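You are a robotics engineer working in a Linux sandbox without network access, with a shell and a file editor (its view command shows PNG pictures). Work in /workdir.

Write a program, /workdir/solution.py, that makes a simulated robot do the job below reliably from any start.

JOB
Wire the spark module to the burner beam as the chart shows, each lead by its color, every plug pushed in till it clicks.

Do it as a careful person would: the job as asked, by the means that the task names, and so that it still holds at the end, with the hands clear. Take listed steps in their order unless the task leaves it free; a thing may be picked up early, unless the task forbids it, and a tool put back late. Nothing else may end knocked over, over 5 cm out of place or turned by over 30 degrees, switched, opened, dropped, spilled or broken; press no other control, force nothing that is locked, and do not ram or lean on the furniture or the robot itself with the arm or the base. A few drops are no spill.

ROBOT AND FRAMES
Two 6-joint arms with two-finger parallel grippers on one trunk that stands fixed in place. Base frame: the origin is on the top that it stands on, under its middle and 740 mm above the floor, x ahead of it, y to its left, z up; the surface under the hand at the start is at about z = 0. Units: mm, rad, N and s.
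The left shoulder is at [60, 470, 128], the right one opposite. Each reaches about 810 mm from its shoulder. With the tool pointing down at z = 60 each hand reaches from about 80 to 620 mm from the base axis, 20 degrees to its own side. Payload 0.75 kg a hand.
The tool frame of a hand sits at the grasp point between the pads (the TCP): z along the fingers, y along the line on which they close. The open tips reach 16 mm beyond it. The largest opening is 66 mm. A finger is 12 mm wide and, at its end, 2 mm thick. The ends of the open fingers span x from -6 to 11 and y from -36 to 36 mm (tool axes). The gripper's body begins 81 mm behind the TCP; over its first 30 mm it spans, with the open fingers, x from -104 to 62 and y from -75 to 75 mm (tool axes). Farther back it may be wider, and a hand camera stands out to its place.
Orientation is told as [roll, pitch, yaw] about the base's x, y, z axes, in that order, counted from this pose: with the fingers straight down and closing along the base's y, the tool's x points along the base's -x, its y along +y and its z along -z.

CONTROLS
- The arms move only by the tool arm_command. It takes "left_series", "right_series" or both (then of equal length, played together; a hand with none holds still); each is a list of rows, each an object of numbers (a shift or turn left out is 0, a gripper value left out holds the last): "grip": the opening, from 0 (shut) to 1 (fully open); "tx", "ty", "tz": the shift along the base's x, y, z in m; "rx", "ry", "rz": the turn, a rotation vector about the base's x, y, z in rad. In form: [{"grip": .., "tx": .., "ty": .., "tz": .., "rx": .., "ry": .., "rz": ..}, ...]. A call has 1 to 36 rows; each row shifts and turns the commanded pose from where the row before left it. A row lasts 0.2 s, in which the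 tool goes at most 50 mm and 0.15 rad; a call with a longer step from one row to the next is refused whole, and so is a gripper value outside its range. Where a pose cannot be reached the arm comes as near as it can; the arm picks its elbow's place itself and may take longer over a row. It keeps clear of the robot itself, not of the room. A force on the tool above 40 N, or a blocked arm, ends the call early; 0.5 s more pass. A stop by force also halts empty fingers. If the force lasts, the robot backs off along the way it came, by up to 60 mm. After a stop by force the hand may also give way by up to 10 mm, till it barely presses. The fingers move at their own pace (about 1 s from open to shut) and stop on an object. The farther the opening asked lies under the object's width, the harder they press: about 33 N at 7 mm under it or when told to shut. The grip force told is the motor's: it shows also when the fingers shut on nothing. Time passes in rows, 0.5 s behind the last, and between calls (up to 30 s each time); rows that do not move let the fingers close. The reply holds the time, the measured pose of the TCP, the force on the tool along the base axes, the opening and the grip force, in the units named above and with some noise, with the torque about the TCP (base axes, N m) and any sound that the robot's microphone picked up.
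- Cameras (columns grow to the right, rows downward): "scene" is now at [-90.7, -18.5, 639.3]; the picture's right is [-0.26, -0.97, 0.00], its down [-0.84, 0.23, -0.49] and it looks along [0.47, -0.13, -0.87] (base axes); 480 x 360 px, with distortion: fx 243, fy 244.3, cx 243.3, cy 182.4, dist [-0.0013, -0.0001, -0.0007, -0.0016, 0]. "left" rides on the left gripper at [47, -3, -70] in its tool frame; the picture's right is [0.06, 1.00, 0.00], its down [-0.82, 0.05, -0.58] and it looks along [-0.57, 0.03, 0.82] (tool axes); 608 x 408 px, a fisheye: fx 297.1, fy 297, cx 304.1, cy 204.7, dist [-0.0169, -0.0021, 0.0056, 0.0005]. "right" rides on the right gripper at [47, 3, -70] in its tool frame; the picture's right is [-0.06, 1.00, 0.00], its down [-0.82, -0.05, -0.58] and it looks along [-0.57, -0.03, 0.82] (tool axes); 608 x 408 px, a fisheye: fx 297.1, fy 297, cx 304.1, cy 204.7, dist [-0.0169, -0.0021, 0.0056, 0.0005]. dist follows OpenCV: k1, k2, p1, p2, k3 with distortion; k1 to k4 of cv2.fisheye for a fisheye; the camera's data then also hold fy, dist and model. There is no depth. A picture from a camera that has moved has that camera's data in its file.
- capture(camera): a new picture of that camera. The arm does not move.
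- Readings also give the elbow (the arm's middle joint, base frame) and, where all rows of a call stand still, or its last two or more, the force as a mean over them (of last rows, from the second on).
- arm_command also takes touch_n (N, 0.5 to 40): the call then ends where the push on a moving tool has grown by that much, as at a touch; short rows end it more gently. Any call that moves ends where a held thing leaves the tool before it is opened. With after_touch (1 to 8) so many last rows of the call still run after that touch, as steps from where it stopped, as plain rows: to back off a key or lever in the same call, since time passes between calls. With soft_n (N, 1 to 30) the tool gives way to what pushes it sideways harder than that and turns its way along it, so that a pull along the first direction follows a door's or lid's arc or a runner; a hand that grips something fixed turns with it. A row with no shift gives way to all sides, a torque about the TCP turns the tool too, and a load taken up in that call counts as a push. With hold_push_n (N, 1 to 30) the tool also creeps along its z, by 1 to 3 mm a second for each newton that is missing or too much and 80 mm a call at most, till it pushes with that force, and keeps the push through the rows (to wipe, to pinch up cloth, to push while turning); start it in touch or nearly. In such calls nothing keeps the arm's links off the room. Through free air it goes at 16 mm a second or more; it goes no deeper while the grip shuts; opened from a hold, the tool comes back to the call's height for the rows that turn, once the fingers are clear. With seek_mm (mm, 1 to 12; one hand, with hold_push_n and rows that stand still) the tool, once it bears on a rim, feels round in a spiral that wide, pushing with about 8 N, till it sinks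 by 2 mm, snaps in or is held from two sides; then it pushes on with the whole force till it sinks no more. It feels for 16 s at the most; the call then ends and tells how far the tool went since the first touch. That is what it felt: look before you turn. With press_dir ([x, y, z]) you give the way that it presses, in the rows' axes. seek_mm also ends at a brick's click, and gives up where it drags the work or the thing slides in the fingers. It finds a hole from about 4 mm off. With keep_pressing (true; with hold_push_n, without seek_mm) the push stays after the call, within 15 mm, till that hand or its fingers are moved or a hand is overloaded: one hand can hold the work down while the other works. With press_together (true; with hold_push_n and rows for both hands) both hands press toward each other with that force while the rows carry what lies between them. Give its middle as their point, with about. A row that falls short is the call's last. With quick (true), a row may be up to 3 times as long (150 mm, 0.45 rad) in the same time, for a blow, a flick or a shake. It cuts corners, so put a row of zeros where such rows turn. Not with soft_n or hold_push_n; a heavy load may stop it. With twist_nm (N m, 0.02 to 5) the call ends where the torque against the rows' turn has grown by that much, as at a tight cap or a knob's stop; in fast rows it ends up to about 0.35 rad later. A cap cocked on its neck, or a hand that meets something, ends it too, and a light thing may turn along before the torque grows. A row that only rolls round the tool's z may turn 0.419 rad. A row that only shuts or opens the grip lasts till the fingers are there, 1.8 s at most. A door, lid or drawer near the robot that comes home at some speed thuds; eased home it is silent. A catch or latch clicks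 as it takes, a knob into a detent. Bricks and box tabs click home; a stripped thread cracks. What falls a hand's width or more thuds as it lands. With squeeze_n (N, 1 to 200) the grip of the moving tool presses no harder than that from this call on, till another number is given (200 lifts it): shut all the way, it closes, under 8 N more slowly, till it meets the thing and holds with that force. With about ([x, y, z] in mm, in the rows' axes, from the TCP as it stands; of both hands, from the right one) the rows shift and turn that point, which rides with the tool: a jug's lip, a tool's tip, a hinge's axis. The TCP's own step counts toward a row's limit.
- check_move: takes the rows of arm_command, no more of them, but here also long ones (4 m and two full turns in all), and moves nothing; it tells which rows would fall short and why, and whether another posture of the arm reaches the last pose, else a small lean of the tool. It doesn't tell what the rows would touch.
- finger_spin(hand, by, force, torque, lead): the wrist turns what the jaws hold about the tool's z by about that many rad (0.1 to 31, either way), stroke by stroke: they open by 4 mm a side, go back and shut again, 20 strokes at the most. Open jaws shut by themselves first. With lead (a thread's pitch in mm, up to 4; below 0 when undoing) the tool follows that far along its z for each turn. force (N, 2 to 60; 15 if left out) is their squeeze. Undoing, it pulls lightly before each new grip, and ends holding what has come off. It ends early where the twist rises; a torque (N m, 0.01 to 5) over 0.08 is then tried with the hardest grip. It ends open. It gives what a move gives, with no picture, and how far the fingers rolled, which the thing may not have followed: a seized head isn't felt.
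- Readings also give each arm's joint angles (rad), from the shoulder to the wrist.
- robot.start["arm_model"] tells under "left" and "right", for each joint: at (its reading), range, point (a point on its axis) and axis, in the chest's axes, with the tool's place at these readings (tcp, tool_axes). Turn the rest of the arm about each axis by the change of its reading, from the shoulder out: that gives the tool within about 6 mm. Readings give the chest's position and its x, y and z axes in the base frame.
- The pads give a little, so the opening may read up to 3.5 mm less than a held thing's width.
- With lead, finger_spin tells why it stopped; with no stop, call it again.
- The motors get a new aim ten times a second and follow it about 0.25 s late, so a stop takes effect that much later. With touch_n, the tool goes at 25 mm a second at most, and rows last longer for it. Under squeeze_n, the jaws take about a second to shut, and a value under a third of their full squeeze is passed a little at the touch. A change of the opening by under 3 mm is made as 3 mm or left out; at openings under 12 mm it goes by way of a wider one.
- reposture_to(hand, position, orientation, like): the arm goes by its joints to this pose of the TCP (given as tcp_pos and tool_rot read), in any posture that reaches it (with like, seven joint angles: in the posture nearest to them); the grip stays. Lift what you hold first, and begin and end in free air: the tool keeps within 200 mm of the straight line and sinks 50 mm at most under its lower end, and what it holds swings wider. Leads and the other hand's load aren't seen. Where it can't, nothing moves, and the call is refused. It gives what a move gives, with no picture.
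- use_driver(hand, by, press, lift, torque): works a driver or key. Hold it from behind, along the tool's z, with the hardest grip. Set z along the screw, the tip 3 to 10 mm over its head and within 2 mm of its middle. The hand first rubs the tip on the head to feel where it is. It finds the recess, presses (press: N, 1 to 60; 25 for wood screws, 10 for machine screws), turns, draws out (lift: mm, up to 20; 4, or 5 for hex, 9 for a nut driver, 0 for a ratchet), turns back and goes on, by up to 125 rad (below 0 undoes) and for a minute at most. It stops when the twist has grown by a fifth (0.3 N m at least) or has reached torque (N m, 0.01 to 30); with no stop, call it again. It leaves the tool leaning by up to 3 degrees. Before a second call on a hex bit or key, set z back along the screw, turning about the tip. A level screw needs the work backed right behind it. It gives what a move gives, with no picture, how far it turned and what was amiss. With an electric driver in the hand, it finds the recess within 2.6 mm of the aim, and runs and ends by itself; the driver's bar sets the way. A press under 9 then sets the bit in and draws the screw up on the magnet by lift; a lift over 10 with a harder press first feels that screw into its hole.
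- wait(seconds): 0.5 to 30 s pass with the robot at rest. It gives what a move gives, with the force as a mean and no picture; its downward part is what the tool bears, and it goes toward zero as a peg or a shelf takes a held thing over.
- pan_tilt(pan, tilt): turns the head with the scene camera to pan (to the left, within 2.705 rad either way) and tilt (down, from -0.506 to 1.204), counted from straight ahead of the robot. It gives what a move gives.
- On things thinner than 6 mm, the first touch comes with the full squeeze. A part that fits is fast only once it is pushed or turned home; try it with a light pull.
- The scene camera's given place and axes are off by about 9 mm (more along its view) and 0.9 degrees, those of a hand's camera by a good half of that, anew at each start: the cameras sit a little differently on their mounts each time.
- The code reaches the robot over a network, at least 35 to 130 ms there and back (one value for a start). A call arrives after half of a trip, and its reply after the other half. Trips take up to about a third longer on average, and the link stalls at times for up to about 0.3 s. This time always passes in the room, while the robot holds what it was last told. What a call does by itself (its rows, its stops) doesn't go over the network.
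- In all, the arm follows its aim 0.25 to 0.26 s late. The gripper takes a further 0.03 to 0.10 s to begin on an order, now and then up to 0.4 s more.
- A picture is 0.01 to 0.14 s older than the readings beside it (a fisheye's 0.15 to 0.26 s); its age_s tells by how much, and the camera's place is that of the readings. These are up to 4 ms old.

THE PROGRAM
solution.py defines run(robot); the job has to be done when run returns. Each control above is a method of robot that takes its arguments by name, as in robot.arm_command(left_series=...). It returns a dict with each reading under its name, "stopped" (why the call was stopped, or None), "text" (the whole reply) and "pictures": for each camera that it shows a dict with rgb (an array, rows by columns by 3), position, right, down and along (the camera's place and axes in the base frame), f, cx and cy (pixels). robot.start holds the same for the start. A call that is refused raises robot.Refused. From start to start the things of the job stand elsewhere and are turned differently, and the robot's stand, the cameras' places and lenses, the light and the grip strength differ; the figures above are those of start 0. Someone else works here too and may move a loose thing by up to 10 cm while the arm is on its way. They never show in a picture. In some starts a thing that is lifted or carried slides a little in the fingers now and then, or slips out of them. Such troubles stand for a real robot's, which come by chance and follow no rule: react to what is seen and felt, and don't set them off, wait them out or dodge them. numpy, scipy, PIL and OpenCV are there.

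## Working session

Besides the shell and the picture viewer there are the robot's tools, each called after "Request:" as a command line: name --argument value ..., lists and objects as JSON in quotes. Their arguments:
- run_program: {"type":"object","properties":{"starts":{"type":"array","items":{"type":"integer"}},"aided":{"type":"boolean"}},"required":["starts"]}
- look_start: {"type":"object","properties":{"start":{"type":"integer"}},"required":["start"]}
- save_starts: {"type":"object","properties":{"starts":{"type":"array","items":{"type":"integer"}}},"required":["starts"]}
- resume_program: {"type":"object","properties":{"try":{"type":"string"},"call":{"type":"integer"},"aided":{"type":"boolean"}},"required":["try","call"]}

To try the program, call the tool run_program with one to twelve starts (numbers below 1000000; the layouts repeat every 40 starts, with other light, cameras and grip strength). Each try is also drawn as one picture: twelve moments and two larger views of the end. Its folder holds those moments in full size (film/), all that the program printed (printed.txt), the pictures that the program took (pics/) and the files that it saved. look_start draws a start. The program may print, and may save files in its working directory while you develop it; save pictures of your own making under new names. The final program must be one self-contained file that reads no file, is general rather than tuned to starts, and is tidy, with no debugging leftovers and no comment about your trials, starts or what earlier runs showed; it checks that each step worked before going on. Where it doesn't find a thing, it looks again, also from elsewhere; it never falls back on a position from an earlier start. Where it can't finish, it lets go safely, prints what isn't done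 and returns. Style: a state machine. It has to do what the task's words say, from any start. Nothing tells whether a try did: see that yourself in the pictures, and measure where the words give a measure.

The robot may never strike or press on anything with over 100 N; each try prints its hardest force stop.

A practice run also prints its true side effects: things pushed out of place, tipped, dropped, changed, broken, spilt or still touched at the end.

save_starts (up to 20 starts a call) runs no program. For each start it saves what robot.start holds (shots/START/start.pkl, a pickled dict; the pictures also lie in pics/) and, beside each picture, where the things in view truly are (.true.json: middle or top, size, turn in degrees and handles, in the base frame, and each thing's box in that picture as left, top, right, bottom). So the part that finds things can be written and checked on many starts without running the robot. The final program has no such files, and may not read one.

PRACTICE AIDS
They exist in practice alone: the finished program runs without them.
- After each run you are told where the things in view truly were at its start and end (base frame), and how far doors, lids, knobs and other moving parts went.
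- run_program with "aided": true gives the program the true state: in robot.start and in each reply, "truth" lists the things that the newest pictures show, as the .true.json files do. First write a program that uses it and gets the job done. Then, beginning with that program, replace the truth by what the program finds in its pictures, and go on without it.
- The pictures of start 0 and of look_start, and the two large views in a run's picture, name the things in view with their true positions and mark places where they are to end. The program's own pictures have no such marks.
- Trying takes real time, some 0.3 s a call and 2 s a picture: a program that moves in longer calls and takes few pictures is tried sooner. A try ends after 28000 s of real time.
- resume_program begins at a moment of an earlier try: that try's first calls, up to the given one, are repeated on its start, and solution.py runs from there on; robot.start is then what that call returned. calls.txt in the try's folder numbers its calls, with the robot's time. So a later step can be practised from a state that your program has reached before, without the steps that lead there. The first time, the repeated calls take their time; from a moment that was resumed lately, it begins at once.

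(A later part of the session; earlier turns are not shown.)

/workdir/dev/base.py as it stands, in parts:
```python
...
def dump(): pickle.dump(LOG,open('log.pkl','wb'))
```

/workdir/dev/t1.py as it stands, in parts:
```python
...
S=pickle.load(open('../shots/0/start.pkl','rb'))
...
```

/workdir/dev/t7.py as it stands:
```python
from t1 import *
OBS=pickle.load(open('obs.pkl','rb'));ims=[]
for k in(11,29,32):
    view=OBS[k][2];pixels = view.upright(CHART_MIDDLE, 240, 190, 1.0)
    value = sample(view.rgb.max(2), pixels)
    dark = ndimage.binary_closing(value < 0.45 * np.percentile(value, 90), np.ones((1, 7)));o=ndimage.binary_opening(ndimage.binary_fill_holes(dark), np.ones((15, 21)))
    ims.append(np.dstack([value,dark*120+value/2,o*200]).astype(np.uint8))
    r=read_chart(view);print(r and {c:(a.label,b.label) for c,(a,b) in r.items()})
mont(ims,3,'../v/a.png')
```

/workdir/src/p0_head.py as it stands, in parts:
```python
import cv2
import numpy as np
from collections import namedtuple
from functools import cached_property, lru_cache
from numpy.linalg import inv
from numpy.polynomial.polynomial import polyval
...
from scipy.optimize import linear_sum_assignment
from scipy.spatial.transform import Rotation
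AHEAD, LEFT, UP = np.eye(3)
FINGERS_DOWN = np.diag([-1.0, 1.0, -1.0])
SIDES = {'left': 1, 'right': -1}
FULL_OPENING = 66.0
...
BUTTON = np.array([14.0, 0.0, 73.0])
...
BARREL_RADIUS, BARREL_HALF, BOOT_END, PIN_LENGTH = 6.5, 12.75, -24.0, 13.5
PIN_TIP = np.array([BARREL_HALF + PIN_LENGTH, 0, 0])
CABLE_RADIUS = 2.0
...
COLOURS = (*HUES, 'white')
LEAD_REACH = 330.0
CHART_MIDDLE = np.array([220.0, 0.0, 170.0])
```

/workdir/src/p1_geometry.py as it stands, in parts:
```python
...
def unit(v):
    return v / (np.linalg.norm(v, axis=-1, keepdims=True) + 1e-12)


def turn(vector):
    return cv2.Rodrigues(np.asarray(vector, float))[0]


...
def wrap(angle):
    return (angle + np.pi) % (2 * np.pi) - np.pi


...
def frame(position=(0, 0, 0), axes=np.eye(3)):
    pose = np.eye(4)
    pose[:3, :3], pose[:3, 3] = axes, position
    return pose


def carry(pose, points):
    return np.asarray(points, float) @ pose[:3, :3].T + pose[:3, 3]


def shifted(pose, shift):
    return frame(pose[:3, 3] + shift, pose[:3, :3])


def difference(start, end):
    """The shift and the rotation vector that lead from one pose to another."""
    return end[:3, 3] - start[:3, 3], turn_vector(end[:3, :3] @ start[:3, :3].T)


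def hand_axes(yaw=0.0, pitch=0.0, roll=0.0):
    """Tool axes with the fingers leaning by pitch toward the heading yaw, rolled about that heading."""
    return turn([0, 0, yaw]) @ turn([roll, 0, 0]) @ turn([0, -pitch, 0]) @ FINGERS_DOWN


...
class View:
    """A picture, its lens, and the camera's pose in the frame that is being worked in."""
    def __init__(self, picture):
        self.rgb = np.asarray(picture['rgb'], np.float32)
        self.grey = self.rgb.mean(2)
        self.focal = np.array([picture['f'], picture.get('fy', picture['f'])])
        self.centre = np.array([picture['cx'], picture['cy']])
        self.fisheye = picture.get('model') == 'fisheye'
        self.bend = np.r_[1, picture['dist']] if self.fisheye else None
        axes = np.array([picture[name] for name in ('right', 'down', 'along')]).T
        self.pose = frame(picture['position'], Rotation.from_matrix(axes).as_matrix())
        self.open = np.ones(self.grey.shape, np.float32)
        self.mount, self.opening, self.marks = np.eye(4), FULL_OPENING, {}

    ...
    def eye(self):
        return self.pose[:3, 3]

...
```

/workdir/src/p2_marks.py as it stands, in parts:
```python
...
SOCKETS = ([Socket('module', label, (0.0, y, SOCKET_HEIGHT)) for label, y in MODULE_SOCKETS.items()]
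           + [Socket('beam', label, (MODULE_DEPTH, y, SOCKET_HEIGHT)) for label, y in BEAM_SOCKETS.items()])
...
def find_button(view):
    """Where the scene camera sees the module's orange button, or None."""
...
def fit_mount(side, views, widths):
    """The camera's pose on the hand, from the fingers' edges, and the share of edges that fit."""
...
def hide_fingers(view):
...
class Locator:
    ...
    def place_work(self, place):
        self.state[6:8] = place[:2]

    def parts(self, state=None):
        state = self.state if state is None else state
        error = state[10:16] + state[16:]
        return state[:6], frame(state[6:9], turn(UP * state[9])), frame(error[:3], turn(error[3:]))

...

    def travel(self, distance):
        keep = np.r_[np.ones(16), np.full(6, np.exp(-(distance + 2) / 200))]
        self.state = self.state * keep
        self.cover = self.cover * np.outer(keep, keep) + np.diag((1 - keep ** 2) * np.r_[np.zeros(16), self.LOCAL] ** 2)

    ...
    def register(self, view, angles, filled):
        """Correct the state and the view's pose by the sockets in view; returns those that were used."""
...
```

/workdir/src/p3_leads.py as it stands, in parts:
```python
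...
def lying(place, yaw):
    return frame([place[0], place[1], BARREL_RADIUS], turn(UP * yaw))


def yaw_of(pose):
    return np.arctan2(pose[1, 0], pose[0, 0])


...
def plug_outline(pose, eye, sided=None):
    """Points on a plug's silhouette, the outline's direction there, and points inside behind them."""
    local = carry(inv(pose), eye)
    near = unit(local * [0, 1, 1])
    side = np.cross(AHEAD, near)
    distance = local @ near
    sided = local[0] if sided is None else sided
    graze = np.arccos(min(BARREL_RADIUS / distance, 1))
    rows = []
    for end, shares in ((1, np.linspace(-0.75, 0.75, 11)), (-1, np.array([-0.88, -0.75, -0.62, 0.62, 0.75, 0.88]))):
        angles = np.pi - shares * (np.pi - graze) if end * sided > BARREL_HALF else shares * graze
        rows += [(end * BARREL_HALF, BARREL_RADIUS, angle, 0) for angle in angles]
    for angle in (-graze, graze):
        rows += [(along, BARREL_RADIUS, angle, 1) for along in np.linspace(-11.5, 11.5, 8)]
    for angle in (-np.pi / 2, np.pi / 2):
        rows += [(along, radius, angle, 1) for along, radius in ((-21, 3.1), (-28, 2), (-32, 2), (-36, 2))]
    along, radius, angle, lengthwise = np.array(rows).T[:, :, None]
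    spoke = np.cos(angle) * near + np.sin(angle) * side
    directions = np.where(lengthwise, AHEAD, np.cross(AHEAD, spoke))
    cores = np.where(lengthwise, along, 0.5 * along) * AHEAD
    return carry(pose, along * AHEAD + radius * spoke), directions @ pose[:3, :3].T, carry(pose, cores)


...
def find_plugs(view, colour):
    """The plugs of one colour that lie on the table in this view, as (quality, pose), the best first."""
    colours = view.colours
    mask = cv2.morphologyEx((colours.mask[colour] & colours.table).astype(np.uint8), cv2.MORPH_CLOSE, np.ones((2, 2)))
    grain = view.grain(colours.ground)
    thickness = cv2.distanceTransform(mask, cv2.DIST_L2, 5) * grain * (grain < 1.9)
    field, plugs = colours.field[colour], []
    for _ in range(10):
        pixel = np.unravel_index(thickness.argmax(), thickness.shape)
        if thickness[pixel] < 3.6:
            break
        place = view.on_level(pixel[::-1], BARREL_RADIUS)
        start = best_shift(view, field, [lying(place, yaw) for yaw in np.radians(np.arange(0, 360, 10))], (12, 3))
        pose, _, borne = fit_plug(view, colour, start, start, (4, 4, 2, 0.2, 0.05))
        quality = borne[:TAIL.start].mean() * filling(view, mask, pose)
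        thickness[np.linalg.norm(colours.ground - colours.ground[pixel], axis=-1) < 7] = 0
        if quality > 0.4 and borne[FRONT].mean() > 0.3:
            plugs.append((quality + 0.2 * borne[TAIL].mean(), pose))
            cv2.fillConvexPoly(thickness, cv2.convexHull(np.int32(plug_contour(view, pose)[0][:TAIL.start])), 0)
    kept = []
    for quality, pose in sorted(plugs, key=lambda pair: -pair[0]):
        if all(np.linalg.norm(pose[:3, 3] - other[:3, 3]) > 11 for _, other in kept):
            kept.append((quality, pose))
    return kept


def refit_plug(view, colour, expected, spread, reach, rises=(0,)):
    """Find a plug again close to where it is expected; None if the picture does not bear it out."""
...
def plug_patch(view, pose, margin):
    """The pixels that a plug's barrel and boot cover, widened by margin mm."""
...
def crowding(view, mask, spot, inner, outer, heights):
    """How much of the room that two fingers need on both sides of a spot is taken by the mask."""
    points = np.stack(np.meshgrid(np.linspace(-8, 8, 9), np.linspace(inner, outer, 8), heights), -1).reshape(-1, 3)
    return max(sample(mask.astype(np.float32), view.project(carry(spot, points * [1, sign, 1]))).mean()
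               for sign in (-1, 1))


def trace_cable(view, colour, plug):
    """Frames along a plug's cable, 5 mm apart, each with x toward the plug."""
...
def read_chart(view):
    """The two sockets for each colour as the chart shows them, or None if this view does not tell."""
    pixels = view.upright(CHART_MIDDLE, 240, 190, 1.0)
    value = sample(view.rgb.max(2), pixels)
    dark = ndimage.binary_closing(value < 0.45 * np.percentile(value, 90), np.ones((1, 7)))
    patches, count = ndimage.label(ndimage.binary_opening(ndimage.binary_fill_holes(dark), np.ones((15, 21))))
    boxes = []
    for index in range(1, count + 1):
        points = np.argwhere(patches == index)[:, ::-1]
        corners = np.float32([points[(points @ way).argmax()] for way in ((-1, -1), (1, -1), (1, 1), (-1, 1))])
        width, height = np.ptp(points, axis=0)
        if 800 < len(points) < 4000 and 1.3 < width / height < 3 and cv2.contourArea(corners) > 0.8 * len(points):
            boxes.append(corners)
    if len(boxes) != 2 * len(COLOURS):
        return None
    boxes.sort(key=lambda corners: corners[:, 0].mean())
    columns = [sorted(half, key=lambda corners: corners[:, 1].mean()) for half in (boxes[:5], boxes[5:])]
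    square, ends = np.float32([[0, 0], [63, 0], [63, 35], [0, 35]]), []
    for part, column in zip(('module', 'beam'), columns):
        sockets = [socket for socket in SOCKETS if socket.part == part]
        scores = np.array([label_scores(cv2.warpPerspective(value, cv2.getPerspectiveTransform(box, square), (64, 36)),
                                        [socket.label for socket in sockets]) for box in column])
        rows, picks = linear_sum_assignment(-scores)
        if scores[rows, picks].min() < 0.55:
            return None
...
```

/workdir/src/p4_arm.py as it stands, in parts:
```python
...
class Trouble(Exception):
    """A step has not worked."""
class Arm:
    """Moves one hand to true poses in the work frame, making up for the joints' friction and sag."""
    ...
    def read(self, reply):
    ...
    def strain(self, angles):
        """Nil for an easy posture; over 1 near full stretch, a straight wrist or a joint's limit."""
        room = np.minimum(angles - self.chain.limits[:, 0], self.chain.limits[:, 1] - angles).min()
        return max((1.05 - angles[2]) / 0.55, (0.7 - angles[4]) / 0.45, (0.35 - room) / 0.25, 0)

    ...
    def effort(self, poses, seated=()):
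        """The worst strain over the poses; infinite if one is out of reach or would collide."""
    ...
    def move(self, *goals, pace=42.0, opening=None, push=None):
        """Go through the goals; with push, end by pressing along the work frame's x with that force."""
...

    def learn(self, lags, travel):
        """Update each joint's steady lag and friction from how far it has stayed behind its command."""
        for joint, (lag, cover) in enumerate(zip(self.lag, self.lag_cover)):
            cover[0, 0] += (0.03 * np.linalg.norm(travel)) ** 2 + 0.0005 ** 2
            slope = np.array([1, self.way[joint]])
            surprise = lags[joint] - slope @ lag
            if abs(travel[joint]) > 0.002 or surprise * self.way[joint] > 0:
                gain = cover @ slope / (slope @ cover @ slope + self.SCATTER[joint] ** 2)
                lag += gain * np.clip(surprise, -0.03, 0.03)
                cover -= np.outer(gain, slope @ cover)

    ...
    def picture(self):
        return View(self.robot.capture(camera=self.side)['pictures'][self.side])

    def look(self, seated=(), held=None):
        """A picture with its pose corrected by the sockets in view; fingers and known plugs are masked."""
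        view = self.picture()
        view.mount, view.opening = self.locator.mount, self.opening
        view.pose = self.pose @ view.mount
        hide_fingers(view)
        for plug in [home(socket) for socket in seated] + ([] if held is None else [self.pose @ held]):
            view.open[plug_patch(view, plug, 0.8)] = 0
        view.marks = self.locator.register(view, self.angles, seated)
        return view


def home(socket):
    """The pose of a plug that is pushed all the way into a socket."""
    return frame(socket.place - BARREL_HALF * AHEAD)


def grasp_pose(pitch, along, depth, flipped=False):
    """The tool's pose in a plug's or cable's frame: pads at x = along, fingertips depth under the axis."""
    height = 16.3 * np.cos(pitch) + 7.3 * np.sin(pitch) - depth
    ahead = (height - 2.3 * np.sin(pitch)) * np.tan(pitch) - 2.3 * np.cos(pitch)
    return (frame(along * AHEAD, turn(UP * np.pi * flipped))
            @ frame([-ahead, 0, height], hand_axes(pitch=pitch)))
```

```bash
cd /workdir; python - <<'E'
s=open('src/p3_leads.py').read()
s=s.replace("""    patches, count = ndimage.label(ndimage.binary_opening(ndimage.binary_fill_holes(dark), np.ones((15, 21))))
""","""    gaps = ndimage.label(~dark)[0]
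    dark |= np.bincount(gaps.ravel())[gaps] < 400
    patches, count = ndimage.label(ndimage.binary_opening(dark, np.ones((15, 21))))
""")
s=s.replace("""    if len(boxes) != 2 * len(COLOURS):
        return None
    boxes.sort(key=lambda corners: corners[:, 0].mean())
""","""    if len(boxes) < 2 * len(COLOURS):
        return None
    boxes = sorted(boxes[-2 * len(COLOURS):], key=lambda corners: corners[:, 0].mean())
""")
open('src/p3_leads.py','w').write(s)

s=open('src/p0_head.py').read()
s=s.replace("""import cv2
import numpy as np
from collections import namedtuple
from functools import cached_property, lru_cache
from numpy.linalg""",'''"""Wires the spark module to the burner beam as the chart shows.

The hand cameras find the sockets by their printed labels, which also tells where each hand truly is.
Each plug is picked up, lined up with its socket by sight and pushed till it clicks; a plug that the
arm on its socket's side cannot reach is first laid in the middle of the table by the other arm.
"""
from collections import Counter, namedtuple
from enum import Enum
from functools import cached_property, lru_cache

import cv2
import numpy as np
from numpy.linalg''')
s=s.replace("import Rotation\nAHEAD","import Rotation\n\nAHEAD")
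open('src/p0_head.py','w').write(s)

s=open('src/p1_geometry.py').read()
s=s.replace('''def difference(start, end):''','''def distance(one, other):
    return np.linalg.norm(one[:3, 3] - other[:3, 3])


def difference(start, end):''')
open('src/p1_geometry.py','w').write(s)
s=open('src/p3_leads.py').read()
s=s.replace("""    distance = local @ near
""","").replace("BARREL_RADIUS / distance, 1","BARREL_RADIUS / (local @ near), 1").replace("np.linalg.norm(pose[:3, 3] - other[:3, 3]) > 11","distance(pose, other) > 11")
open('src/p3_leads.py','w').write(s)
s=open('src/p2_marks.py').read()
s=s.replace("def travel(self, distance):","def travel(self, length):").replace("np.exp(-(distance + 2) / 200)","np.exp(-(length + 2) / 200)")
open('src/p2_marks.py','w').write(s)

s=open('src/p4_arm.py').read()
s=s.replace('''    def learn(self, lags, travel):''','''    def fly(self, goal, opening=None):
        """Go to the goal by a way that stays above the plugs and off the beam."""
        def clear(pose, front, floor):
            x, y, z = pose[:3, 3]
            return frame([min(x, front), y, max(z, floor)], pose[:3, :3])

        stops = [self.pose]
        for stop in (clear(self.pose, np.inf, 55), clear(self.pose, -65, 80), clear(goal, -65, 80)):
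            if min(distance(stop, stops[-1]), distance(stop, goal)) > 10:
                stops.append(stop)
        self.move(*stops[1:], goal, opening=opening)

    def learn(self, lags, travel):''')
open('src/p4_arm.py','w').write(s)
E
cat > src/p5_job.py <<'E'


# ---------------------------------------------------------------- the job

State = Enum('State', 'FIND_BEAM CALIBRATE READ_CHART CHOOSE LOCATE PLAN UNCOVER REACH GRASP LAY_DOWN '
                      'ALIGN PUSH RELEASE INSPECT RECOVER FINISH')
Grip = namedtuple('Grip', 'arm pitch flipped')
Errand = namedtuple('Errand', 'grip plug target socket')

GRIP_ALONG, GRIP_DEPTH = 2.5, BARREL_RADIUS + 1.0
HELD_WIDTHS = (9.0, 14.0)
SEARCH_SPOTS = [np.array([x, y, 0.0]) for x in (-70, -200, -320) for y in (-440, -220, 0, 220, 440)]
LYING_DOUBT = (4, 4, 2.5, 0.15, 0.08)
HELD_DOUBT = (1.5, 0.5, 0.4, 0.02, 0.06)
SEATED_DOUBT = (6, 0.6, 0.6, 0.02, 0.02)
PROBES = np.array([[0, 0, 0], [0, 0, 0], [0, 0, 1.3], [0, 0, -1.3], [0, 1.3, 0], [0, -1.3, 0], [0, 0, 2.5], [0, 0, -2.5]])
PUSH_FORCES = (11.0, 17.0, 23.0)
ERRANDS_PER_LEAD = 24


def grip_pose(grip, along=GRIP_ALONG):
    return grasp_pose(grip.pitch, along, GRIP_DEPTH, grip.flipped)


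def raised(pose, height):
    return shifted(pose, height * UP)


def levelled(pose):
    return frame(pose[:3, 3], turn(UP * yaw_of(pose)))


def merged(known, new):
    """The (quality, pose) pairs of both lists, the best first and each plug once."""
    kept = []
    for quality, pose in sorted(known + new, key=lambda pair: -pair[0]):
        if all(distance(pose, other) > 22 for _, other in kept):
            kept.append((quality, pose))
    return kept


class Job:
    """The state machine: each state is a method that does its step, checks it and names the next state."""

    def __init__(self, robot):
        self.robot = robot
        self.arms = [Arm(robot, side) for side in SIDES]
        self.arm = None
        self.chart = {}
        self.seated = set()
        self.sightings = {colour: [] for colour in COLOURS}
        self.attempts = Counter()
        self.colour = self.errand = self.plug = None
        self.held = self.first_hold = self.reference = None
        self.probe = 0

    def run(self):
        state = State.FIND_BEAM
        while state:
            self.attempts[state] += 1
            try:
                state = getattr(self, state.name.lower())()
            except (Trouble, self.robot.Refused) as trouble:
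                print(f'{state.name}: {trouble}')
                state = State.RECOVER

    # ------------------------------------------------------------ shared steps

    def park(self, arm):
        arm.fly(frame([-170, 330 * arm.sign, 230], hand_axes()))

    def use(self, arm):
        """Make this the working arm; the other one gets out of its way."""
        if self.arm not in (None, arm):
            self.park(self.arm)
        self.arm = arm

    def look_from(self, poses):
        """A view from the easiest of the hand poses, the earlier ones and the working arm preferred."""
        options = [(arm.effort([pose]) + 0.15 * rank + 0.35 * (arm is not self.arm), arm, pose)
                   for rank, pose in enumerate(poses) for arm in self.arms]
        cost, arm, pose = min(options, key=lambda option: option[0])
        if cost == np.inf:
            return None
        self.use(arm)
        arm.fly(pose, opening=FULL_OPENING)
        return arm.look(self.seated)

    def overlook(self, spot, height=180.0):
        """A view from above that shows the table round the spot."""
        def pose(pitch, aside):
            back = (height + 70) * np.tan(pitch + 0.3) - 47 * np.cos(pitch) - 70 * np.sin(pitch)
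            return frame([min(spot[0] - back, -65), spot[1] + aside, height], hand_axes(pitch=pitch))

        return self.look_from([pose(pitch, aside) for pitch in (0, -0.3) for aside in (0, 70, -70)])

    def open_sockets(self, colour):
        return [socket for socket in self.chart[colour] if socket not in self.seated]

    def holding(self):
        return self.held is not None and HELD_WIDTHS[0] < self.arm.opening < HELD_WIDTHS[1]

    def efforts(self, plug, grips):
        """For each grip that can hold a plug in this pose, how awkward that is."""
        costs = {}
        for grip in grips:
            pose = plug @ grip_pose(grip)
            cost = grip.arm.effort([pose, shifted(pose, [-25, 0, 50])], self.seated)
            if cost < np.inf:
                costs[grip] = cost ** 2 + abs(grip.pitch - 0.5) + 0.5 * grip.flipped
        return costs

    # ------------------------------------------------------------ getting to know the place

    def find_beam(self):
        place = find_button(View(self.robot.start['pictures']['scene']))
        for pan, tilt in ((0.0, 1.0), (0.4, 0.9), (-0.4, 0.9), (0.0, 0.6)):
            if place is None:
                for arm in self.arms:
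                    self.park(arm)
                self.robot.pan_tilt(pan=pan, tilt=tilt)
                place = find_button(View(self.robot.capture(camera='scene')['pictures']['scene']))
        if place is None:
            print('The spark module is nowhere to be seen.')
            return State.FINISH
        for arm in self.arms:
            arm.locator.place_work(place - BUTTON)
            self.park(arm)
        return State.CALIBRATE

    def calibrate(self):
        """Each hand learns how its camera sits and where the sockets are, and takes note of the plugs."""
        seen = {colour: [] for colour in COLOURS}
        for arm in self.arms:
            self.use(arm)
            self.find_mount(arm)
            good = 0
            for x, y, z, pitch in ((-170, 130, 190, 0.3), (-120, 200, 115, 0.45), (-130, 110, 115, 0.2),
                                   (-260, 130, 180, 0.0), (-220, 300, 180, 0.0), (-130, 300, 180, 0.0)):
                pose = frame([x, y * arm.sign, z], hand_axes(pitch=pitch))
                if arm.effort([pose]) < np.inf:
                    arm.fly(pose, opening=FULL_OPENING)
                    view = arm.look()
                    good += len(view.marks) >= 5
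                    for colour in COLOURS if good and z > 150 else ():
                        seen[colour] = merged(seen[colour], find_plugs(view, colour))
            if not good:
                raise Trouble(f'the {arm.side} camera does not make out the sockets')
        self.sightings = {colour: [pose for quality, pose in seen[colour][:2] if quality > 0.65] for colour in COLOURS}
        return State.READ_CHART

    def find_mount(self, arm):
        fits = []
        for x, y in ((-250, 220), (-260, 330), (-200, 420)):
            arm.fly(frame([x, y * arm.sign, 120], hand_axes(pitch=-0.1)), opening=FULL_OPENING)
            views, widths = [], []
            for opening in (FULL_OPENING, 28.0):
                arm.grip(opening)
                views.append(arm.picture())
                widths.append(arm.opening)
            fits.append(fit_mount(arm.side, views, widths))
            if fits[-1][1] > 0.75:
                break
        arm.locator.mount = max(fits, key=lambda fit: fit[1])[0]

    def read_chart(self):
        for x, z, pitch in ((-210, 165, 0.5), (-240, 190, 0.5), (-190, 200, 0.55), (-260, 150, 0.6), (-230, 220, 0.4)):
            view = self.look_from([frame([x, y, z], hand_axes(np.arctan2(-y, CHART_MIDDLE[0] - x), pitch))
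                                   for y in (0, 50, -50)])
            self.chart = view and read_chart(view) or {}
            if self.chart:
                return State.CHOOSE
        raise Trouble('the chart cannot be read')

    # ------------------------------------------------------------ choosing what to move

    def choose(self):
        """Leads that lie in the middle and span far come first, so that few cables cover loose plugs."""
        def rank(colour):
            span = abs(self.chart[colour][0].place[1] - self.chart[colour][1].place[1])
            aside = abs(np.mean([plug[1, 3] for plug in self.sightings[colour]] or [500]))
            return self.attempts[colour] // 8, colour != self.colour, aside - span

        waiting = [colour for colour in self.chart
                   if self.open_sockets(colour) and self.attempts[colour] < ERRANDS_PER_LEAD]
        if not waiting:
            return State.INSPECT
        self.colour = min(waiting, key=rank)
        self.attempts[self.colour] += 1
        return State.LOCATE

    def locate(self):
        wanted = len(self.open_sockets(self.colour))
        hints = self.sightings[self.colour]
        places = [plug[:3, 3] for plug in hints]
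        middle = np.mean(places or [socket.place for socket in self.chart[self.colour]], 0)
        spots = [middle] + places * (len(places) > 1) + sorted(SEARCH_SPOTS, key=lambda spot: np.linalg.norm(spot - middle))
        found = []
        for view in filter(None, map(self.overlook, spots)):
            found = merged(found, [(quality + 0.2 * any(distance(pose, hint) < 15 for hint in hints), pose)
                                   for quality, pose in find_plugs(view, self.colour)])
            if sum(quality > 0.75 for quality, _ in found) >= wanted:
                break
        self.sightings[self.colour] = [pose for _, pose in found[:wanted]]
        if not found:
            self.attempts[self.colour] += 5
            raise Trouble(f'no loose {self.colour} plug is to be seen')
        return State.PLAN

    def plan(self):
        """Plug in whichever end one arm can take there; otherwise bring an end to the middle first."""
        plugs, sockets = self.sightings[self.colour], self.open_sockets(self.colour)
        grips = [Grip(arm, pitch, flipped) for arm in self.arms
                 for pitch, flipped in [(pitch, False) for pitch in (0, 0.3, 0.4, 0.5, 0.6, 0.7)] + [(0, True), (0.3, True)]]
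        direct, indirect, covered = [], [], []
        for end, pick in zip(*linear_sum_assignment([[distance(plug, home(socket)) ** 2 for socket in sockets]
                                                     for plug in plugs])):
            plug, socket = levelled(plugs[end]), sockets[pick]
            others = plugs[:end] + plugs[end + 1:]
            taking, putting = self.efforts(plug, grips), self.ways_in(socket, grips)
            stretch = max([distance(other, home(socket)) - LEAD_REACH for other in others] + [0])
            direct += [(taking[grip] + cost + stretch / 20, stretch, Errand(grip, plug, target, socket))
                       for grip, (cost, target) in putting.items() if grip in taking]
            if not taking:
                covered.append(plug)
            elif not taking.keys() & putting.keys():
                indirect.append((distance(plug, home(socket)), plug, taking, putting, others))
        if direct:
            _, stretch, self.errand = min(direct, key=lambda option: option[0])
            if not (stretch and indirect):
                return State.REACH
        if indirect:
            self.errand = self.relay(*min(indirect, key=lambda option: option[0])[1:])
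            return State.REACH
        self.plug = covered[0]
        return State.UNCOVER

    def ways_in(self, socket, grips):
        """For each grip that can push a plug into the socket, the effort and the plug's pose, rolled to suit."""
        ways = {}
        for roll in (0, 0.25, -0.25):
            target = home(socket) @ frame(axes=turn(AHEAD * roll))
            for grip, cost in self.efforts(target, [grip for grip in grips if grip.pitch and not grip.flipped]).items():
                if cost + abs(roll) < ways.get(grip, (np.inf,))[0]:
                    ways[grip] = (cost + abs(roll), target)
        return ways

    def relay(self, plug, taking, putting, others):
        """An errand that lays the plug on a free spot from where it can be plugged in."""
        middle = inv(self.arm.locator.parts()[1])[1, 3]
        view = self.overlook(np.array([-190, middle, 0]))
        if view is None:
            raise Trouble('the middle of the table cannot be seen')
        anchors = [home(socket) for socket in self.chart[self.colour] if socket in self.seated]

        def awkwardness(spot):
            clutter = crowding(view, view.colours.any | ~view.colours.table, spot, 0, 26, [2])
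            return (6 * clutter + distance(spot, plug) / 300 + abs(spot[0, 3] + 170) / 200 + abs(yaw_of(spot))
                    + sum(max(distance(spot, other) - 300, 0) / 100 + (distance(spot, other) < 45) for other in others))

        spots = [lying((x, middle + y), yaw) for x in range(-270, -100, 20) for y in range(-150, 151, 20)
                 for yaw in (0, 0.9, -0.9)]
        options = []
        for spot in sorted(spots, key=awkwardness)[:250]:
            if all(distance(spot, anchor) < LEAD_REACH for anchor in anchors):
                onward = self.efforts(spot, sorted(putting, key=lambda grip: putting[grip][0])[:2])
                laying = onward and self.efforts(spot, sorted(taking, key=taking.get)[:3])
                options += [(awkwardness(spot) + min(onward.values()) + taking[grip] + cost, Errand(grip, plug, spot, None))
                            for grip, cost in laying.items()]
            if len(options) >= 30:
                break
        if not options:
            raise Trouble(f'there is no spot to hand the {self.colour} plug over')
        return min(options, key=lambda option: option[0])[1]

    # ------------------------------------------------------------ picking up and laying down

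    def uncover(self):
        """Draw a plug out by its own cable from under whatever keeps the fingers off it."""
        view = self.overlook(carry(self.plug, -60 * AHEAD), 130.0)
        plug = view and refit_plug(view, self.colour, self.plug, LYING_DOUBT, (9, 9))
        if plug is None:
            raise Trouble(f'the {self.colour} plug is not to be made out')
        foreign = view.colours.any & ~view.colours.mask[self.colour]
        options = []
        for step, spot in enumerate(trace_cable(view, self.colour, plug)):
            for arm in self.arms if spot is not None and step > 1 else ():
                pose = spot @ grasp_pose(0.2, 0, CABLE_RADIUS + 1)
                drawn = shifted(pose, 70 * unit((spot[:3, 3] - plug[:3, 3]) * [1, 1, 0]) + 4 * UP)
                cost = arm.effort([pose, drawn], self.seated) + 20 * crowding(view, foreign, spot, 0, 15, [0]) + step / 30
                options.append((cost + 0.2 * (arm is not self.arm), arm, pose, drawn))
        cost, arm, pose, drawn = min(options, key=lambda option: option[0], default=(np.inf, None, None, None))
        if cost == np.inf:
            raise Trouble(f'the {self.colour} cable offers no hold')
        self.use(arm)
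        arm.fly(raised(pose, 40), opening=24.0)
        arm.move(pose, pace=12)
        arm.grip(0)
        if not 0.8 < arm.opening < 6:
            raise Trouble(f'the fingers have missed the {self.colour} cable')
        arm.move(raised(pose, 4), drawn, pace=12)
        arm.grip(24.0)
        arm.move(raised(drawn, 60))
        return State.CHOOSE

    def reach(self):
        """Bring the open fingers down round the plug, looking again at each step."""
        grip, plug = self.errand.grip, self.errand.plug
        arm = grip.arm
        self.use(arm)
        arm.fly(raised(plug @ grip_pose(grip), 50), opening=44.0)
        view = arm.look(self.seated)
        near = [pose for _, pose in find_plugs(view, self.colour)
                if distance(pose, plug) < 25 and abs(wrap(yaw_of(pose) - yaw_of(plug))) < 0.5]
        if not near:
            raise Trouble(f'the {self.colour} plug is no longer where it was')
        self.plug = near[0]
        clutter = view.colours.any & ~plug_patch(view, self.plug, 1.5)
        cost, along, opening = min(
            (20 * crowding(view, clutter, levelled(self.plug) @ frame((along + 3) * AHEAD), 6, opening / 2 + 4, [-4, 2])
             + abs(along - GRIP_ALONG) / 10 + (27 - opening) / 20, along, opening)
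            for along in (GRIP_ALONG, -1.5, -5.5) for opening in (27.0, 21.0))
        if cost > 3:
            return State.UNCOVER
        grasp = grip_pose(grip, along)
        for height in (15, 0, 5, 0, 5, 0):
            arm.move(raised(levelled(self.plug) @ grasp, height), pace=12, opening=opening)
            plug = refit_plug(arm.look(self.seated), self.colour, self.plug, LYING_DOUBT, (6, 6))
            if plug is None:
                raise Trouble(f'the {self.colour} plug is not to be made out between the fingers')
            self.plug = plug
            miss = difference(grasp, inv(levelled(plug)) @ arm.pose)[0]
            if not height and -4 < miss[0] < 2 and abs(miss[1]) < 2.5 and miss[2] < 3:
                return State.GRASP
        raise Trouble(f'the fingers do not get down round the {self.colour} plug')

    def grasp(self):
        arm = self.arm
        between = inv(arm.pose) @ self.plug
        forward = unit(between[:3, 0] * [1, 0, 1])
        across = LEFT * np.sign(between[1, 1])
        self.held = frame(between[:3, 3] * [1, 0, 1], np.c_[forward, across, np.cross(forward, across)])
        self.first_hold = self.reference = self.held
        self.probe = 0
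        arm.grip(0)
        if not self.holding():
            self.held = None
            raise Trouble(f'the fingers have not closed on the {self.colour} plug alone')
        self.sightings[self.colour] = [plug for plug in self.sightings[self.colour] if distance(plug, self.plug) > 25]
        return State.ALIGN if self.errand.socket else State.LAY_DOWN

    def check_hold(self):
        """Look where the plug sits in the fingers by now."""
        arm = self.arm
        if not self.holding():
            raise Trouble(f'the {self.colour} plug has slipped out of the fingers')
        view = arm.look(self.seated, self.held)
        plug = refit_plug(view, self.colour, arm.pose @ self.reference, HELD_DOUBT, (9, 0), (0, -0.15, 0.15))
        if plug is None:
            raise Trouble(f'the {self.colour} plug is not to be made out in the fingers')
        self.held = inv(arm.pose) @ plug
        shift, rotation = difference(self.reference, self.held)
        if np.linalg.norm(shift) > 1.5 or np.linalg.norm(rotation) > 0.08:
            self.reference = self.held
        return view

    def set_down(self, spot):
        arm = self.arm
        pose = spot @ inv(self.held)
        self.sightings[self.colour].append(spot)
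        arm.fly(raised(pose, 45))
        arm.move(raised(pose, 0.5), pace=12)
        arm.grip(24.0)
        self.held = None
        arm.move(raised(pose, 50), pace=15)

    def lay_down(self):
        self.set_down(self.errand.target)
        return State.CHOOSE

    # ------------------------------------------------------------ plugging in

    def pin_offset(self):
        """Where the pin's tip is, counted from the mouth of its socket."""
        return carry(self.arm.pose @ self.held, PIN_TIP) - self.errand.socket.place

    def pin_at(self, depth):
        """The hand's pose that puts the pin's tip so deep into the socket, or before it if negative."""
        return shifted(self.errand.target, (depth - PIN_LENGTH) * AHEAD + PROBES[self.probe]) @ inv(self.held)

    def align(self):
        arm = self.arm
        if not self.probe:
            arm.fly(raised(self.pin_at(-40), 15))
            self.check_hold()
            arm.move(self.pin_at(-14), pace=12)
            self.check_hold()
        for _ in range(5):
            shift, rotation = difference(self.first_hold, self.held)
            if np.linalg.norm(shift) > 7 or np.linalg.norm(rotation) > 0.25:
                raise Trouble(f'the {self.colour} plug has shifted too far in the fingers')
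            arm.move(self.pin_at(-4), pace=6)
            view = self.check_hold()
            if view.marks and np.linalg.norm((self.pin_offset() - PROBES[self.probe])[1:]) < 1.5:
                return State.PUSH
        raise Trouble(f'the {self.colour} plug does not line up with its socket')

    def push(self):
        """Push in short steps; push harder only once the pin has gone into the hole."""
        arm = self.arm
        forces, depth = list(PUSH_FORCES), -1.0
        for step in range(14):
            arm.move(self.pin_at(depth + 2), pace=3, push=forces[0])
            if arm.clicked:
                return State.RELEASE
            before, depth = depth, self.pin_offset()[0]
            if step and depth < before + 0.7:
                view = self.check_hold()
                depth = self.pin_offset()[0]
                forces.pop(0)
                if depth < 4.5 or not forces:
                    break
        if depth > PIN_LENGTH - 2:
            return State.RELEASE
        if depth < 4.5:
            sight = unit(carry(arm.pose @ self.held, PIN_TIP) - view.eye)
            shift = -0.6 * np.clip(depth - 0.5, -3, 3) * sight / sight[0]
            self.held = self.reference = shifted(self.held, arm.pose[:3, :3].T @ shift)
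        arm.move(shifted(arm.pose, -(max(depth, 0) + 9) * AHEAD), pace=6)
        self.probe += 1
        if self.probe == len(PROBES):
            raise Trouble(f'the {self.colour} plug does not go in')
        self.check_hold()
        return State.ALIGN

    def release(self):
        arm, socket = self.arm, self.errand.socket
        arm.move(arm.pose)
        arm.grip(23.0)
        self.held = None
        arm.move(shifted(arm.pose, [-4, 0, 22]), shifted(arm.pose, [-15, 0, 45]), pace=12)
        arm.grip(50.0)
        self.seated.add(socket)
        if not self.is_home(arm.look(self.seated), socket, self.colour):
            self.seated.remove(socket)
            raise Trouble(f'the {self.colour} plug is not home in {socket.part} socket {socket.label}')
        return State.CHOOSE

    def is_home(self, view, socket, colour):
        plug = refit_plug(view, colour, home(socket), SEATED_DOUBT, (12, 1.5))
        return plug is not None and plug[0, 3] > home(socket)[0, 3] - 1.5

    # ------------------------------------------------------------ ending and setbacks

    def inspect(self):
        """Look once more at every plug, since later work may have pulled on it."""
        colours = {socket: colour for colour, sockets in self.chart.items() for socket in sockets}
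        loose = []
        for socket in sorted(self.seated, key=lambda socket: self.arm.sign * -socket.place[1]):
            view = self.look_from([shifted(home(socket) @ grasp_pose(pitch, -20, GRIP_DEPTH), 50 * UP) for pitch in (0.4, 0.6)])
            if view and not self.is_home(view, socket, colours[socket]):
                loose.append(socket)
        self.seated.difference_update(loose)
        return State.CHOOSE if loose and self.attempts[State.INSPECT] < 4 else State.FINISH

    def recover(self):
        """Lay down what the hand holds, open it and rise; then take the job up again."""
        if self.attempts[State.RECOVER] > (60 if self.chart else 3):
            return State.FINISH
        self.let_go()
        return State.CHOOSE if self.chart else State.FIND_BEAM

    def let_go(self):
        arm = self.arm
        if arm is None:
            return
        if self.held is not None:
            plug = arm.pose @ self.held
            spot = lying((min(plug[0, 3], -130), plug[1, 3]), yaw_of(plug))
            if self.holding():
                arm.move(shifted(arm.pose, -max(plug[0, 3] + 50, 0) * AHEAD), pace=8)
                self.set_down(spot)
                return
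            self.sightings[self.colour].append(spot)
            self.held = None
        arm.grip(max(arm.opening, 24.0))
        arm.move(raised(arm.pose, max(80 - arm.pose[2, 3], 0)), pace=15)

    def finish(self):
        if self.attempts[State.FINISH] < 4:
            self.let_go()
            for arm in self.arms:
                self.park(arm)
        undone = [f'{colour} to {socket.part} socket {socket.label}'
                  for colour in self.chart for socket in self.open_sockets(colour)]
        if not self.chart:
            print('Not done: no lead is wired, as the chart has not been read.')
        elif undone:
            print('Not done: ' + ', '.join(undone) + '.')
        else:
            print('All leads are plugged in as the chart shows.')


def run(robot):
    Job(robot).run()
E
python - <<'E'
s=open('/workdir/src/p4_arm.py').read()
old=s[s.index("    def look(self"):s.index("def home(")]
new='''    def look(self, seated=(), held=None):
        """A picture with its pose corrected by the sockets in view, and with the fingers masked."""
        view = self.picture()
        view.mount, view.opening = self.locator.mount, self.opening
        view.pose = self.pose @ view.mount
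        hide_fingers(view)
        past_fingers = view.open.copy()
        for plug in [home(socket) for socket in seated] + ([] if held is None else [self.pose @ held]):
            view.open[plug_patch(view, plug, 0.8)] = 0
        view.marks = self.locator.register(view, self.angles, seated)
        view.open, view.seated = past_fingers, [home(socket) for socket in seated]
        return view


'''
s=s.replace(old,new)
open('/workdir/src/p4_arm.py','w').write(s)
s=open('/workdir/src/p1_geometry.py').read()
s=s.replace("self.mount, self.opening, self.marks = np.eye(4), FULL_OPENING, {}","self.mount, self.opening, self.marks, self.seated = np.eye(4), FULL_OPENING, {}, []")
open('/workdir/src/p1_geometry.py','w').write(s)
s=open('/workdir/src/p3_leads.py').read()
s=s.replace("""    field, plugs = colours.field[colour], []
""","""    for plug in view.seated:
        thickness[plug_patch(view, plug, 1.5)] = 0
    field, plugs = colours.field[colour], []
""")
open('/workdir/src/p3_leads.py','w').write(s)
E
cat > dev/debug.py <<'E'


# ================================================================ development wrapper
import pickle as _pk, time as _tm, traceback as _tb
np.set_printoptions(precision=1, suppress=True, linewidth=220)
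_LOG = []; _G = {'n': 0, 'pic': 0, 'truth': None, 'job': None, 't0': _tm.time(), 'sim': 0}
_OUT = open('trace.txt', 'w')
def _p(*a):
    print(*a, file=_OUT, flush=True)
class _Robot:
    def __init__(s, r): s.r = r; s.start = r.start; s.Refused = r.Refused
    def __getattr__(s, k):
        f = getattr(s.r, k)
        def g(**kw):
            rep = f(**kw); _G['n'] += 1
            _G['sim'] = rep.get('time_s', _G['sim'])
            if rep.get('pictures'):
                _G['pic'] += 1; _G['truth'] = rep.get('truth')
                _G['raw'] = {c: {a: b for a, b in p.items() if a != 'rgb'} for c, p in rep['pictures'].items()}
            if rep.get('heard'): _p('     HEARD', rep['heard'])
            if rep.get('stopped'): _p('     STOPPED', rep['stopped'])
            return rep
        return g
def _pose(T): return f"{T[:3,3]} y{np.degrees(yaw_of(T)):.1f} r{np.degrees(np.arcsin(T[2,0])):.1f}"
def _truth(colour):
    return ' '.join(f"T{t['centre']} y{t['yaw']+90:.0f} r{t['tilt']-90:.0f}" for t in (_G['truth'] or []) if t['name'] == colour + ' plug')
def _wrap(owner, name, after):
    f = getattr(owner, name) if not isinstance(owner, dict) else owner[name]
    def g(*a, **k):
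        r = f(*a, **k); after(r, *a, **k); return r
    if isinstance(owner, dict): owner[name] = g
    else: setattr(owner, name, g)
def _moved(r, arm, *goals, **k):
    s, w = difference(goals[-1], arm.pose)
    _p(f"   #{_G['n']} {arm.side[0]} mv {goals[-1][:3,3]} err {s} rot {np.degrees(w)} F {arm.force} w {arm.opening} {k.get('push') or ''} st {arm.strain(arm.angles):.2f}")
_wrap(Arm, 'move', _moved)
_wrap(Arm, 'grip', lambda r, arm, o: _p(f"   #{_G['n']} grip {o} -> {arm.opening} sq {arm.squeeze}"))
_look0 = Arm.look
def _look(arm, seated=(), held=None):
    b = arm.pose; t = _tm.process_time(); pre = (arm.locator.state.copy(), arm.locator.cover.copy()); v = _look0(arm, seated, held)
    _p(f"   #{_G['n']} pic{_G['pic']} {arm.side[0]} marks {len(v.marks)} jump {difference(b, arm.pose)[0]} cpu {_tm.process_time()-t:.1f}")
    _LOG.append(dict(n=_G['n'], pic=_G['pic'], side=arm.side, raw=_G['raw'][arm.side], pose=v.pose, mount=v.mount, opening=v.opening, marks=v.marks, seated=[tuple(s) for s in seated],
                     held=held, truth=_G['truth'], angles=arm.angles, pre=pre, work=arm.locator.parts()[1], fits=[], state=_G.get('state'), colour=_G['job'].colour))
    return v
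Arm.look = _look
def _refit(r, view, colour, expected, *a):
    _LOG[-1]['fits'].append((colour, expected, r, a))
    _p('     refit', colour, 'NONE' if r is None else _pose(r) + f" d {(inv(expected) @ r)[:3,3]}", _truth(colour))
_wrap(globals(), 'refit_plug', _refit)
def _found(r, view, colour):
    for q, T in r: _LOG[-1]['fits'].append((colour, None, T, q))
    if _G.get('state') != 'calibrate': _p('     found', colour, [f"{q:.2f} " + _pose(T) for q, T in r], _truth(colour))
_wrap(globals(), 'find_plugs', _found)
_wrap(globals(), 'fit_mount', lambda r, *a: _p('     mount', r[0][:3, 3], '%.2f' % r[1]))
_wrap(globals(), 'read_chart', lambda r, v: _p('     chart', r and {c: (a.label, b.label) for c, (a, b) in r.items()}))
_wrap(Job, 'check_hold', lambda r, j: _p('     pin', j.pin_offset() if j.errand.socket else '', 'held', j.held[:3, 3], 'vs first', *[x * k for x, k in zip(difference(j.first_hold, j.held), (1, 57.3))]))
def _state(name):
    f = getattr(Job, name)
    def g(job):
        _G['state'] = name
        _p(f"{name.upper()} {job.colour} #{_G['n']} sim {_G['sim']:.0f} real {_tm.time()-_G['t0']:.0f}")
        if name in ('choose', 'uncover', 'inspect'):
            _pk.dump(dict(n=_G['n'], arms=[{k: v for k, v in vars(a).items() if k not in ('robot', 'locator', 'chain')} | {'loc': {k: v for k, v in vars(a.locator).items() if k != 'chain'}} for a in job.arms],
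                          arm=job.arm.side, chart={c: [tuple(s) for s in p] for c, p in job.chart.items()}, seated=[tuple(s) for s in job.seated], sightings=job.sightings, colour=job.colour, plug=job.plug, state=name), open(f"snap_{_G['n']}_{name}.pkl", 'wb'))
        try: r = f(job)
        except Trouble as e: _p('  TROUBLE', e); raise
        if name == 'plan' and r == State.REACH:
            e = job.errand; _p('   errand', e.grip.arm.side, e.grip.pitch, e.grip.flipped, _pose(e.plug), '->', e.socket and e.socket[:2], _pose(e.target), 'roll %.2f' % e.target[2, 1])
        if name == 'calibrate':
            for c, s in job.sightings.items(): _p('   ', c, [_pose(T) for T in s])
            for a in job.arms: _p('   ', a.side, np.degrees(a.locator.state[:6]), a.locator.state[6:9], np.degrees(a.locator.state[9]))
        return r
    setattr(Job, name, g)
for _s in State: _state(_s.name.lower())
_LIMIT = None
def run(robot):
    job = _G['job'] = Job(_Robot(robot))
    try: job.run()
    except Exception: _tb.print_exc(); _p(_tb.format_exc())
    finally:
        _pk.dump(_LOG, open('log.pkl', 'wb'))
        print('calls', _G['n'], 'pics', _G['pic'], 'sim', _G['sim'], 'real %.0f' % (_tm.time() - _G['t0']), {getattr(k, 'name', k): v for k, v in job.attempts.items()})
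E
dev/build.sh dev/debug.py; cd dev; python t7.py; python - <<'E'
from t1 import *
class R: start=S
j=Job(R);b=find_button(View(S['pictures']['scene']))
for a in j.arms: a.locator.place_work(b-BUTTON)
grips=[Grip(arm, pitch, flipped) for arm in j.arms for pitch, flipped in [(pitch, False) for pitch in (0, 0.3, 0.4, 0.5, 0.6, 0.7)] + [(0, True), (0.3, True)]]
for o in ((437,-99),(518,-68),(503,-2),(481,62),(525,0)):
    for a in j.arms: a.locator.place_work(np.array(o))
    t=time.time();print(o)
    for s in SOCKETS:
        w=j.ways_in(s,grips)
        print('  ',s.part[0],s.label,[(g.arm.side[0],g.pitch,round(c,2),round(T[2,1],2)) for g,(c,T) in sorted(w.items(),key=lambda kv:kv[1][0])[:2]], {g.arm.side for g in w})
    print(time.time()-t)
    for a in j.arms:
        print(a.side,[round(a.effort([frame([x, y * a.sign, z], hand_axes(pitch=p))]),2) for x,y,z,p in ((-170, 130, 190, 0.3), (-120, 200, 115, 0.45), (-130, 110, 115, 0.2),(-260, 130, 180, 0.0), (-220, 300, 180, 0.0), (-130, 300, 180, 0.0),(-170,330,230,0),(-250,220,120,-.1),(-260,330,120,-.1),(-200,420,120,-.1),(-210,0,165,.5))])
E
```

```text
None
None
None
(437, -99)
   m A [('r', 0.5, 0.0, np.float64(0.0)), ('r', 0.4, 0.1, np.float64(0.0))] {'right', 'left'}
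   m B [('r', 0.5, 0.0, np.float64(0.0)), ('r', 0.4, 0.1, np.float64(0.0))] {'right', 'left'}
   m C [('r', 0.5, 0.0, np.float64(0.0)), ('r', 0.4, 0.1, np.float64(0.0))] {'right', 'left'}
   m D [('r', 0.5, 0.0, np.float64(0.0)), ('r', 0.4, 0.1, np.float64(0.0))] {'right'}
   m GND [('r', 0.5, 0.0, np.float64(0.0)), ('r', 0.4, 0.1, np.float64(0.0))] {'right'}
   b 1 [('l', 0.5, 0.0, np.float64(0.0)), ('l', 0.4, 0.1, np.float64(0.0))] {'left'}
   b 2 [('l', 0.5, 0.0, np.float64(0.0)), ('l', 0.4, 0.1, np.float64(0.0))] {'right', 'left'}
   b GND [('r', 0.5, np.float64(0.03), np.float64(0.0)), ('r', 0.4, 0.1, np.float64(0.0))] {'right'}
   b 3 [('r', 0.4, np.float64(0.14), np.float64(0.0)), ('r', 0.5, np.float64(0.18), np.float64(0.0))] {'right'}
   b 4 [('r', 0.3, np.float64(0.21), np.float64(0.0)), ('r', 0.4, np.float64(0.24), np.float64(0.0))] {'right'}
3.602673053741455
left [0.0, 0.0, 0.0, 0.0, 0.0, 0.0, 0.0, 0.0, 0.0, 0.0, inf]
right [0.0, 0.0, 0.0, 0.0, inf, 0.0, 0.0, inf, inf, inf, 0.0]
(518, -68)
   m A [('r', 0.5, np.float64(0.25), np.float64(0.25)), ('l', 0.5, np.float64(0.25), np.float64(-0.25))] {'right', 'left'}
   m B [('r', 0.5, np.float64(0.05), np.float64(0.0)), ('r', 0.6, np.float64(0.1), np.float64(0.0))] {'right', 'left'}
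   m C [('r', 0.5, 0.0, np.float64(0.0)), ('r', 0.6, 0.1, np.float64(0.0))] {'right', 'left'}
   m D [('r', 0.5, 0.0, np.float64(0.0)), ('r', 0.4, 0.1, np.float64(0.0))] {'right'}
   m GND [('r', 0.5, 0.0, np.float64(0.0)), ('r', 0.4, 0.1, np.float64(0.0))] {'right'}
   b 1 [('l', 0.5, 0.0, np.float64(0.0)), ('l', 0.4, 0.1, np.float64(0.0))] {'left'}
   b 2 [('l', 0.5, 0.0, np.float64(0.0)), ('l', 0.6, 0.1, np.float64(0.0))] {'left'}
   b GND [('r', 0.5, 0.0, np.float64(0.0)), ('r', 0.4, 0.1, np.float64(0.0))] {'right'}
   b 3 [('r', 0.5, np.float64(0.03), np.float64(0.0)), ('r', 0.4, 0.1, np.float64(0.0))] {'right'}
   b 4 [('r', 0.4, np.float64(0.11), np.float64(0.0)), ('r', 0.5, np.float64(0.15), np.float64(0.0))] {'right'}
3.555943012237549
left [0.0, 0.0, 0.0, 0.0, 0.0, 0.0, 0.0, 0.0, 0.0, 0.0, np.float64(0.97)]
right [0.0, 0.0, 0.0, 0.0, 0.0, 0.0, 0.0, 0.0, 0.0, 0.0, 0.0]
(503, -2)
   m A [('l', 0.5, 0.0, np.float64(0.0)), ('l', 0.4, 0.1, np.float64(0.0))] {'right', 'left'}
   m B [('l', 0.5, np.float64(0.01), np.float64(0.0)), ('l', 0.6, 0.1, np.float64(0.0))] {'right', 'left'}
   m C [('r', 0.6, np.float64(0.19), np.float64(0.0)), ('r', 0.7, np.float64(0.21), np.float64(0.0))] {'right', 'left'}
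   m D [('r', 0.5, np.float64(0.0), np.float64(0.0)), ('r', 0.6, 0.1, np.float64(0.0))] {'right', 'left'}
   m GND [('r', 0.5, 0.0, np.float64(0.0)), ('r', 0.4, 0.1, np.float64(0.0))] {'right', 'left'}
   b 1 [('l', 0.5, np.float64(0.03), np.float64(0.0)), ('l', 0.4, 0.1, np.float64(0.0))] {'left'}
   b 2 [('l', 0.5, 0.0, np.float64(0.0)), ('l', 0.4, 0.1, np.float64(0.0))] {'left'}
   b GND [('r', 0.5, 0.0, np.float64(0.0)), ('r', 0.4, 0.1, np.float64(0.0))] {'right'}
   b 3 [('r', 0.5, 0.0, np.float64(0.0)), ('r', 0.4, 0.1, np.float64(0.0))] {'right'}
   b 4 [('r', 0.5, np.float64(0.05), np.float64(0.0)), ('r', 0.4, 0.1, np.float64(0.0))] {'right'}
3.4372100830078125
left [0.0, 0.0, 0.0, 0.0, 0.0, 0.0, 0.0, 0.0, 0.0, 0.0, 0.0]
right [0.0, 0.0, 0.0, 0.0, 0.0, 0.0, 0.0, 0.0, 0.0, 0.0, 0.0]
(481, 62)
   m A [('l', 0.5, 0.0, np.float64(0.0)), ('l', 0.4, 0.1, np.float64(0.0))] {'left'}
   m B [('l', 0.5, 0.0, np.float64(0.0)), ('l', 0.4, 0.1, np.float64(0.0))] {'right', 'left'}
   m C [('l', 0.5, 0.0, np.float64(0.0)), ('l', 0.4, 0.1, np.float64(0.0))] {'right', 'left'}
   m D [('l', 0.5, 0.0, np.float64(0.0)), ('l', 0.6, 0.1, np.float64(0.0))] {'right', 'left'}
   m GND [('r', 0.5, np.float64(0.05), np.float64(0.0)), ('r', 0.6, np.float64(0.1), np.float64(0.0))] {'right', 'left'}
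   b 1 [('l', 0.4, np.float64(0.13), np.float64(0.0)), ('l', 0.5, np.float64(0.19), np.float64(0.0))] {'left'}
   b 2 [('l', 0.5, np.float64(0.02), np.float64(0.0)), ('l', 0.4, 0.1, np.float64(0.0))] {'left'}
   b GND [('r', 0.5, 0.0, np.float64(0.0)), ('r', 0.6, 0.1, np.float64(0.0))] {'right', 'left'}
   b 3 [('r', 0.5, 0.0, np.float64(0.0)), ('r', 0.4, 0.1, np.float64(0.0))] {'right'}
   b 4 [('r', 0.5, np.float64(0.0), np.float64(0.0)), ('r', 0.4, 0.1, np.float64(0.0))] {'right'}
3.2873246669769287
left [0.0, 0.0, 0.0, 0.0, 0.0, 0.0, 0.0, 0.0, inf, 0.0, 0.0]
right [0.0, 0.0, 0.0, 0.0, 0.0, 0.0, 0.0, 0.0, 0.0, 0.0, np.float64(0.58)]
(525, 0)
   m A [('l', 0.5, 0.0, np.float64(0.0)), ('l', 0.6, 0.1, np.float64(0.0))] {'right', 'left'}
   m B [('l', 0.5, np.float64(0.09), np.float64(0.0)), ('l', 0.6, np.float64(0.11), np.float64(0.0))] {'right', 'left'}
   m C [('r', 0.5, np.float64(0.27), np.float64(0.25)), ('l', 0.5, np.float64(0.27), np.float64(-0.25))] {'right', 'left'}
   m D [('r', 0.5, np.float64(0.09), np.float64(0.0)), ('r', 0.6, np.float64(0.11), np.float64(0.0))] {'right', 'left'}
   m GND [('r', 0.5, 0.0, np.float64(0.0)), ('r', 0.6, 0.1, np.float64(0.0))] {'right', 'left'}
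   b 1 [('l', 0.5, np.float64(0.01), np.float64(0.0)), ('l', 0.4, 0.1, np.float64(0.0))] {'left'}
   b 2 [('l', 0.5, 0.0, np.float64(0.0)), ('l', 0.4, 0.1, np.float64(0.0))] {'left'}
   b GND [('r', 0.5, 0.0, np.float64(0.0)), ('r', 0.4, 0.1, np.float64(0.0))] {'right'}
   b 3 [('r', 0.5, 0.0, np.float64(0.0)), ('r', 0.4, 0.1, np.float64(0.0))] {'right'}
   b 4 [('r', 0.5, np.float64(0.03), np.float64(0.0)), ('r', 0.4, 0.1, np.float64(0.0))] {'right'}
3.528475761413574
left [0.0, 0.0, 0.0, 0.0, 0.0, 0.0, 0.0, 0.0, 0.0, 0.0, 0.0]
right [0.0, 0.0, 0.0, 0.0, 0.0, 0.0, 0.0, 0.0, 0.0, 0.0, 0.0]
```

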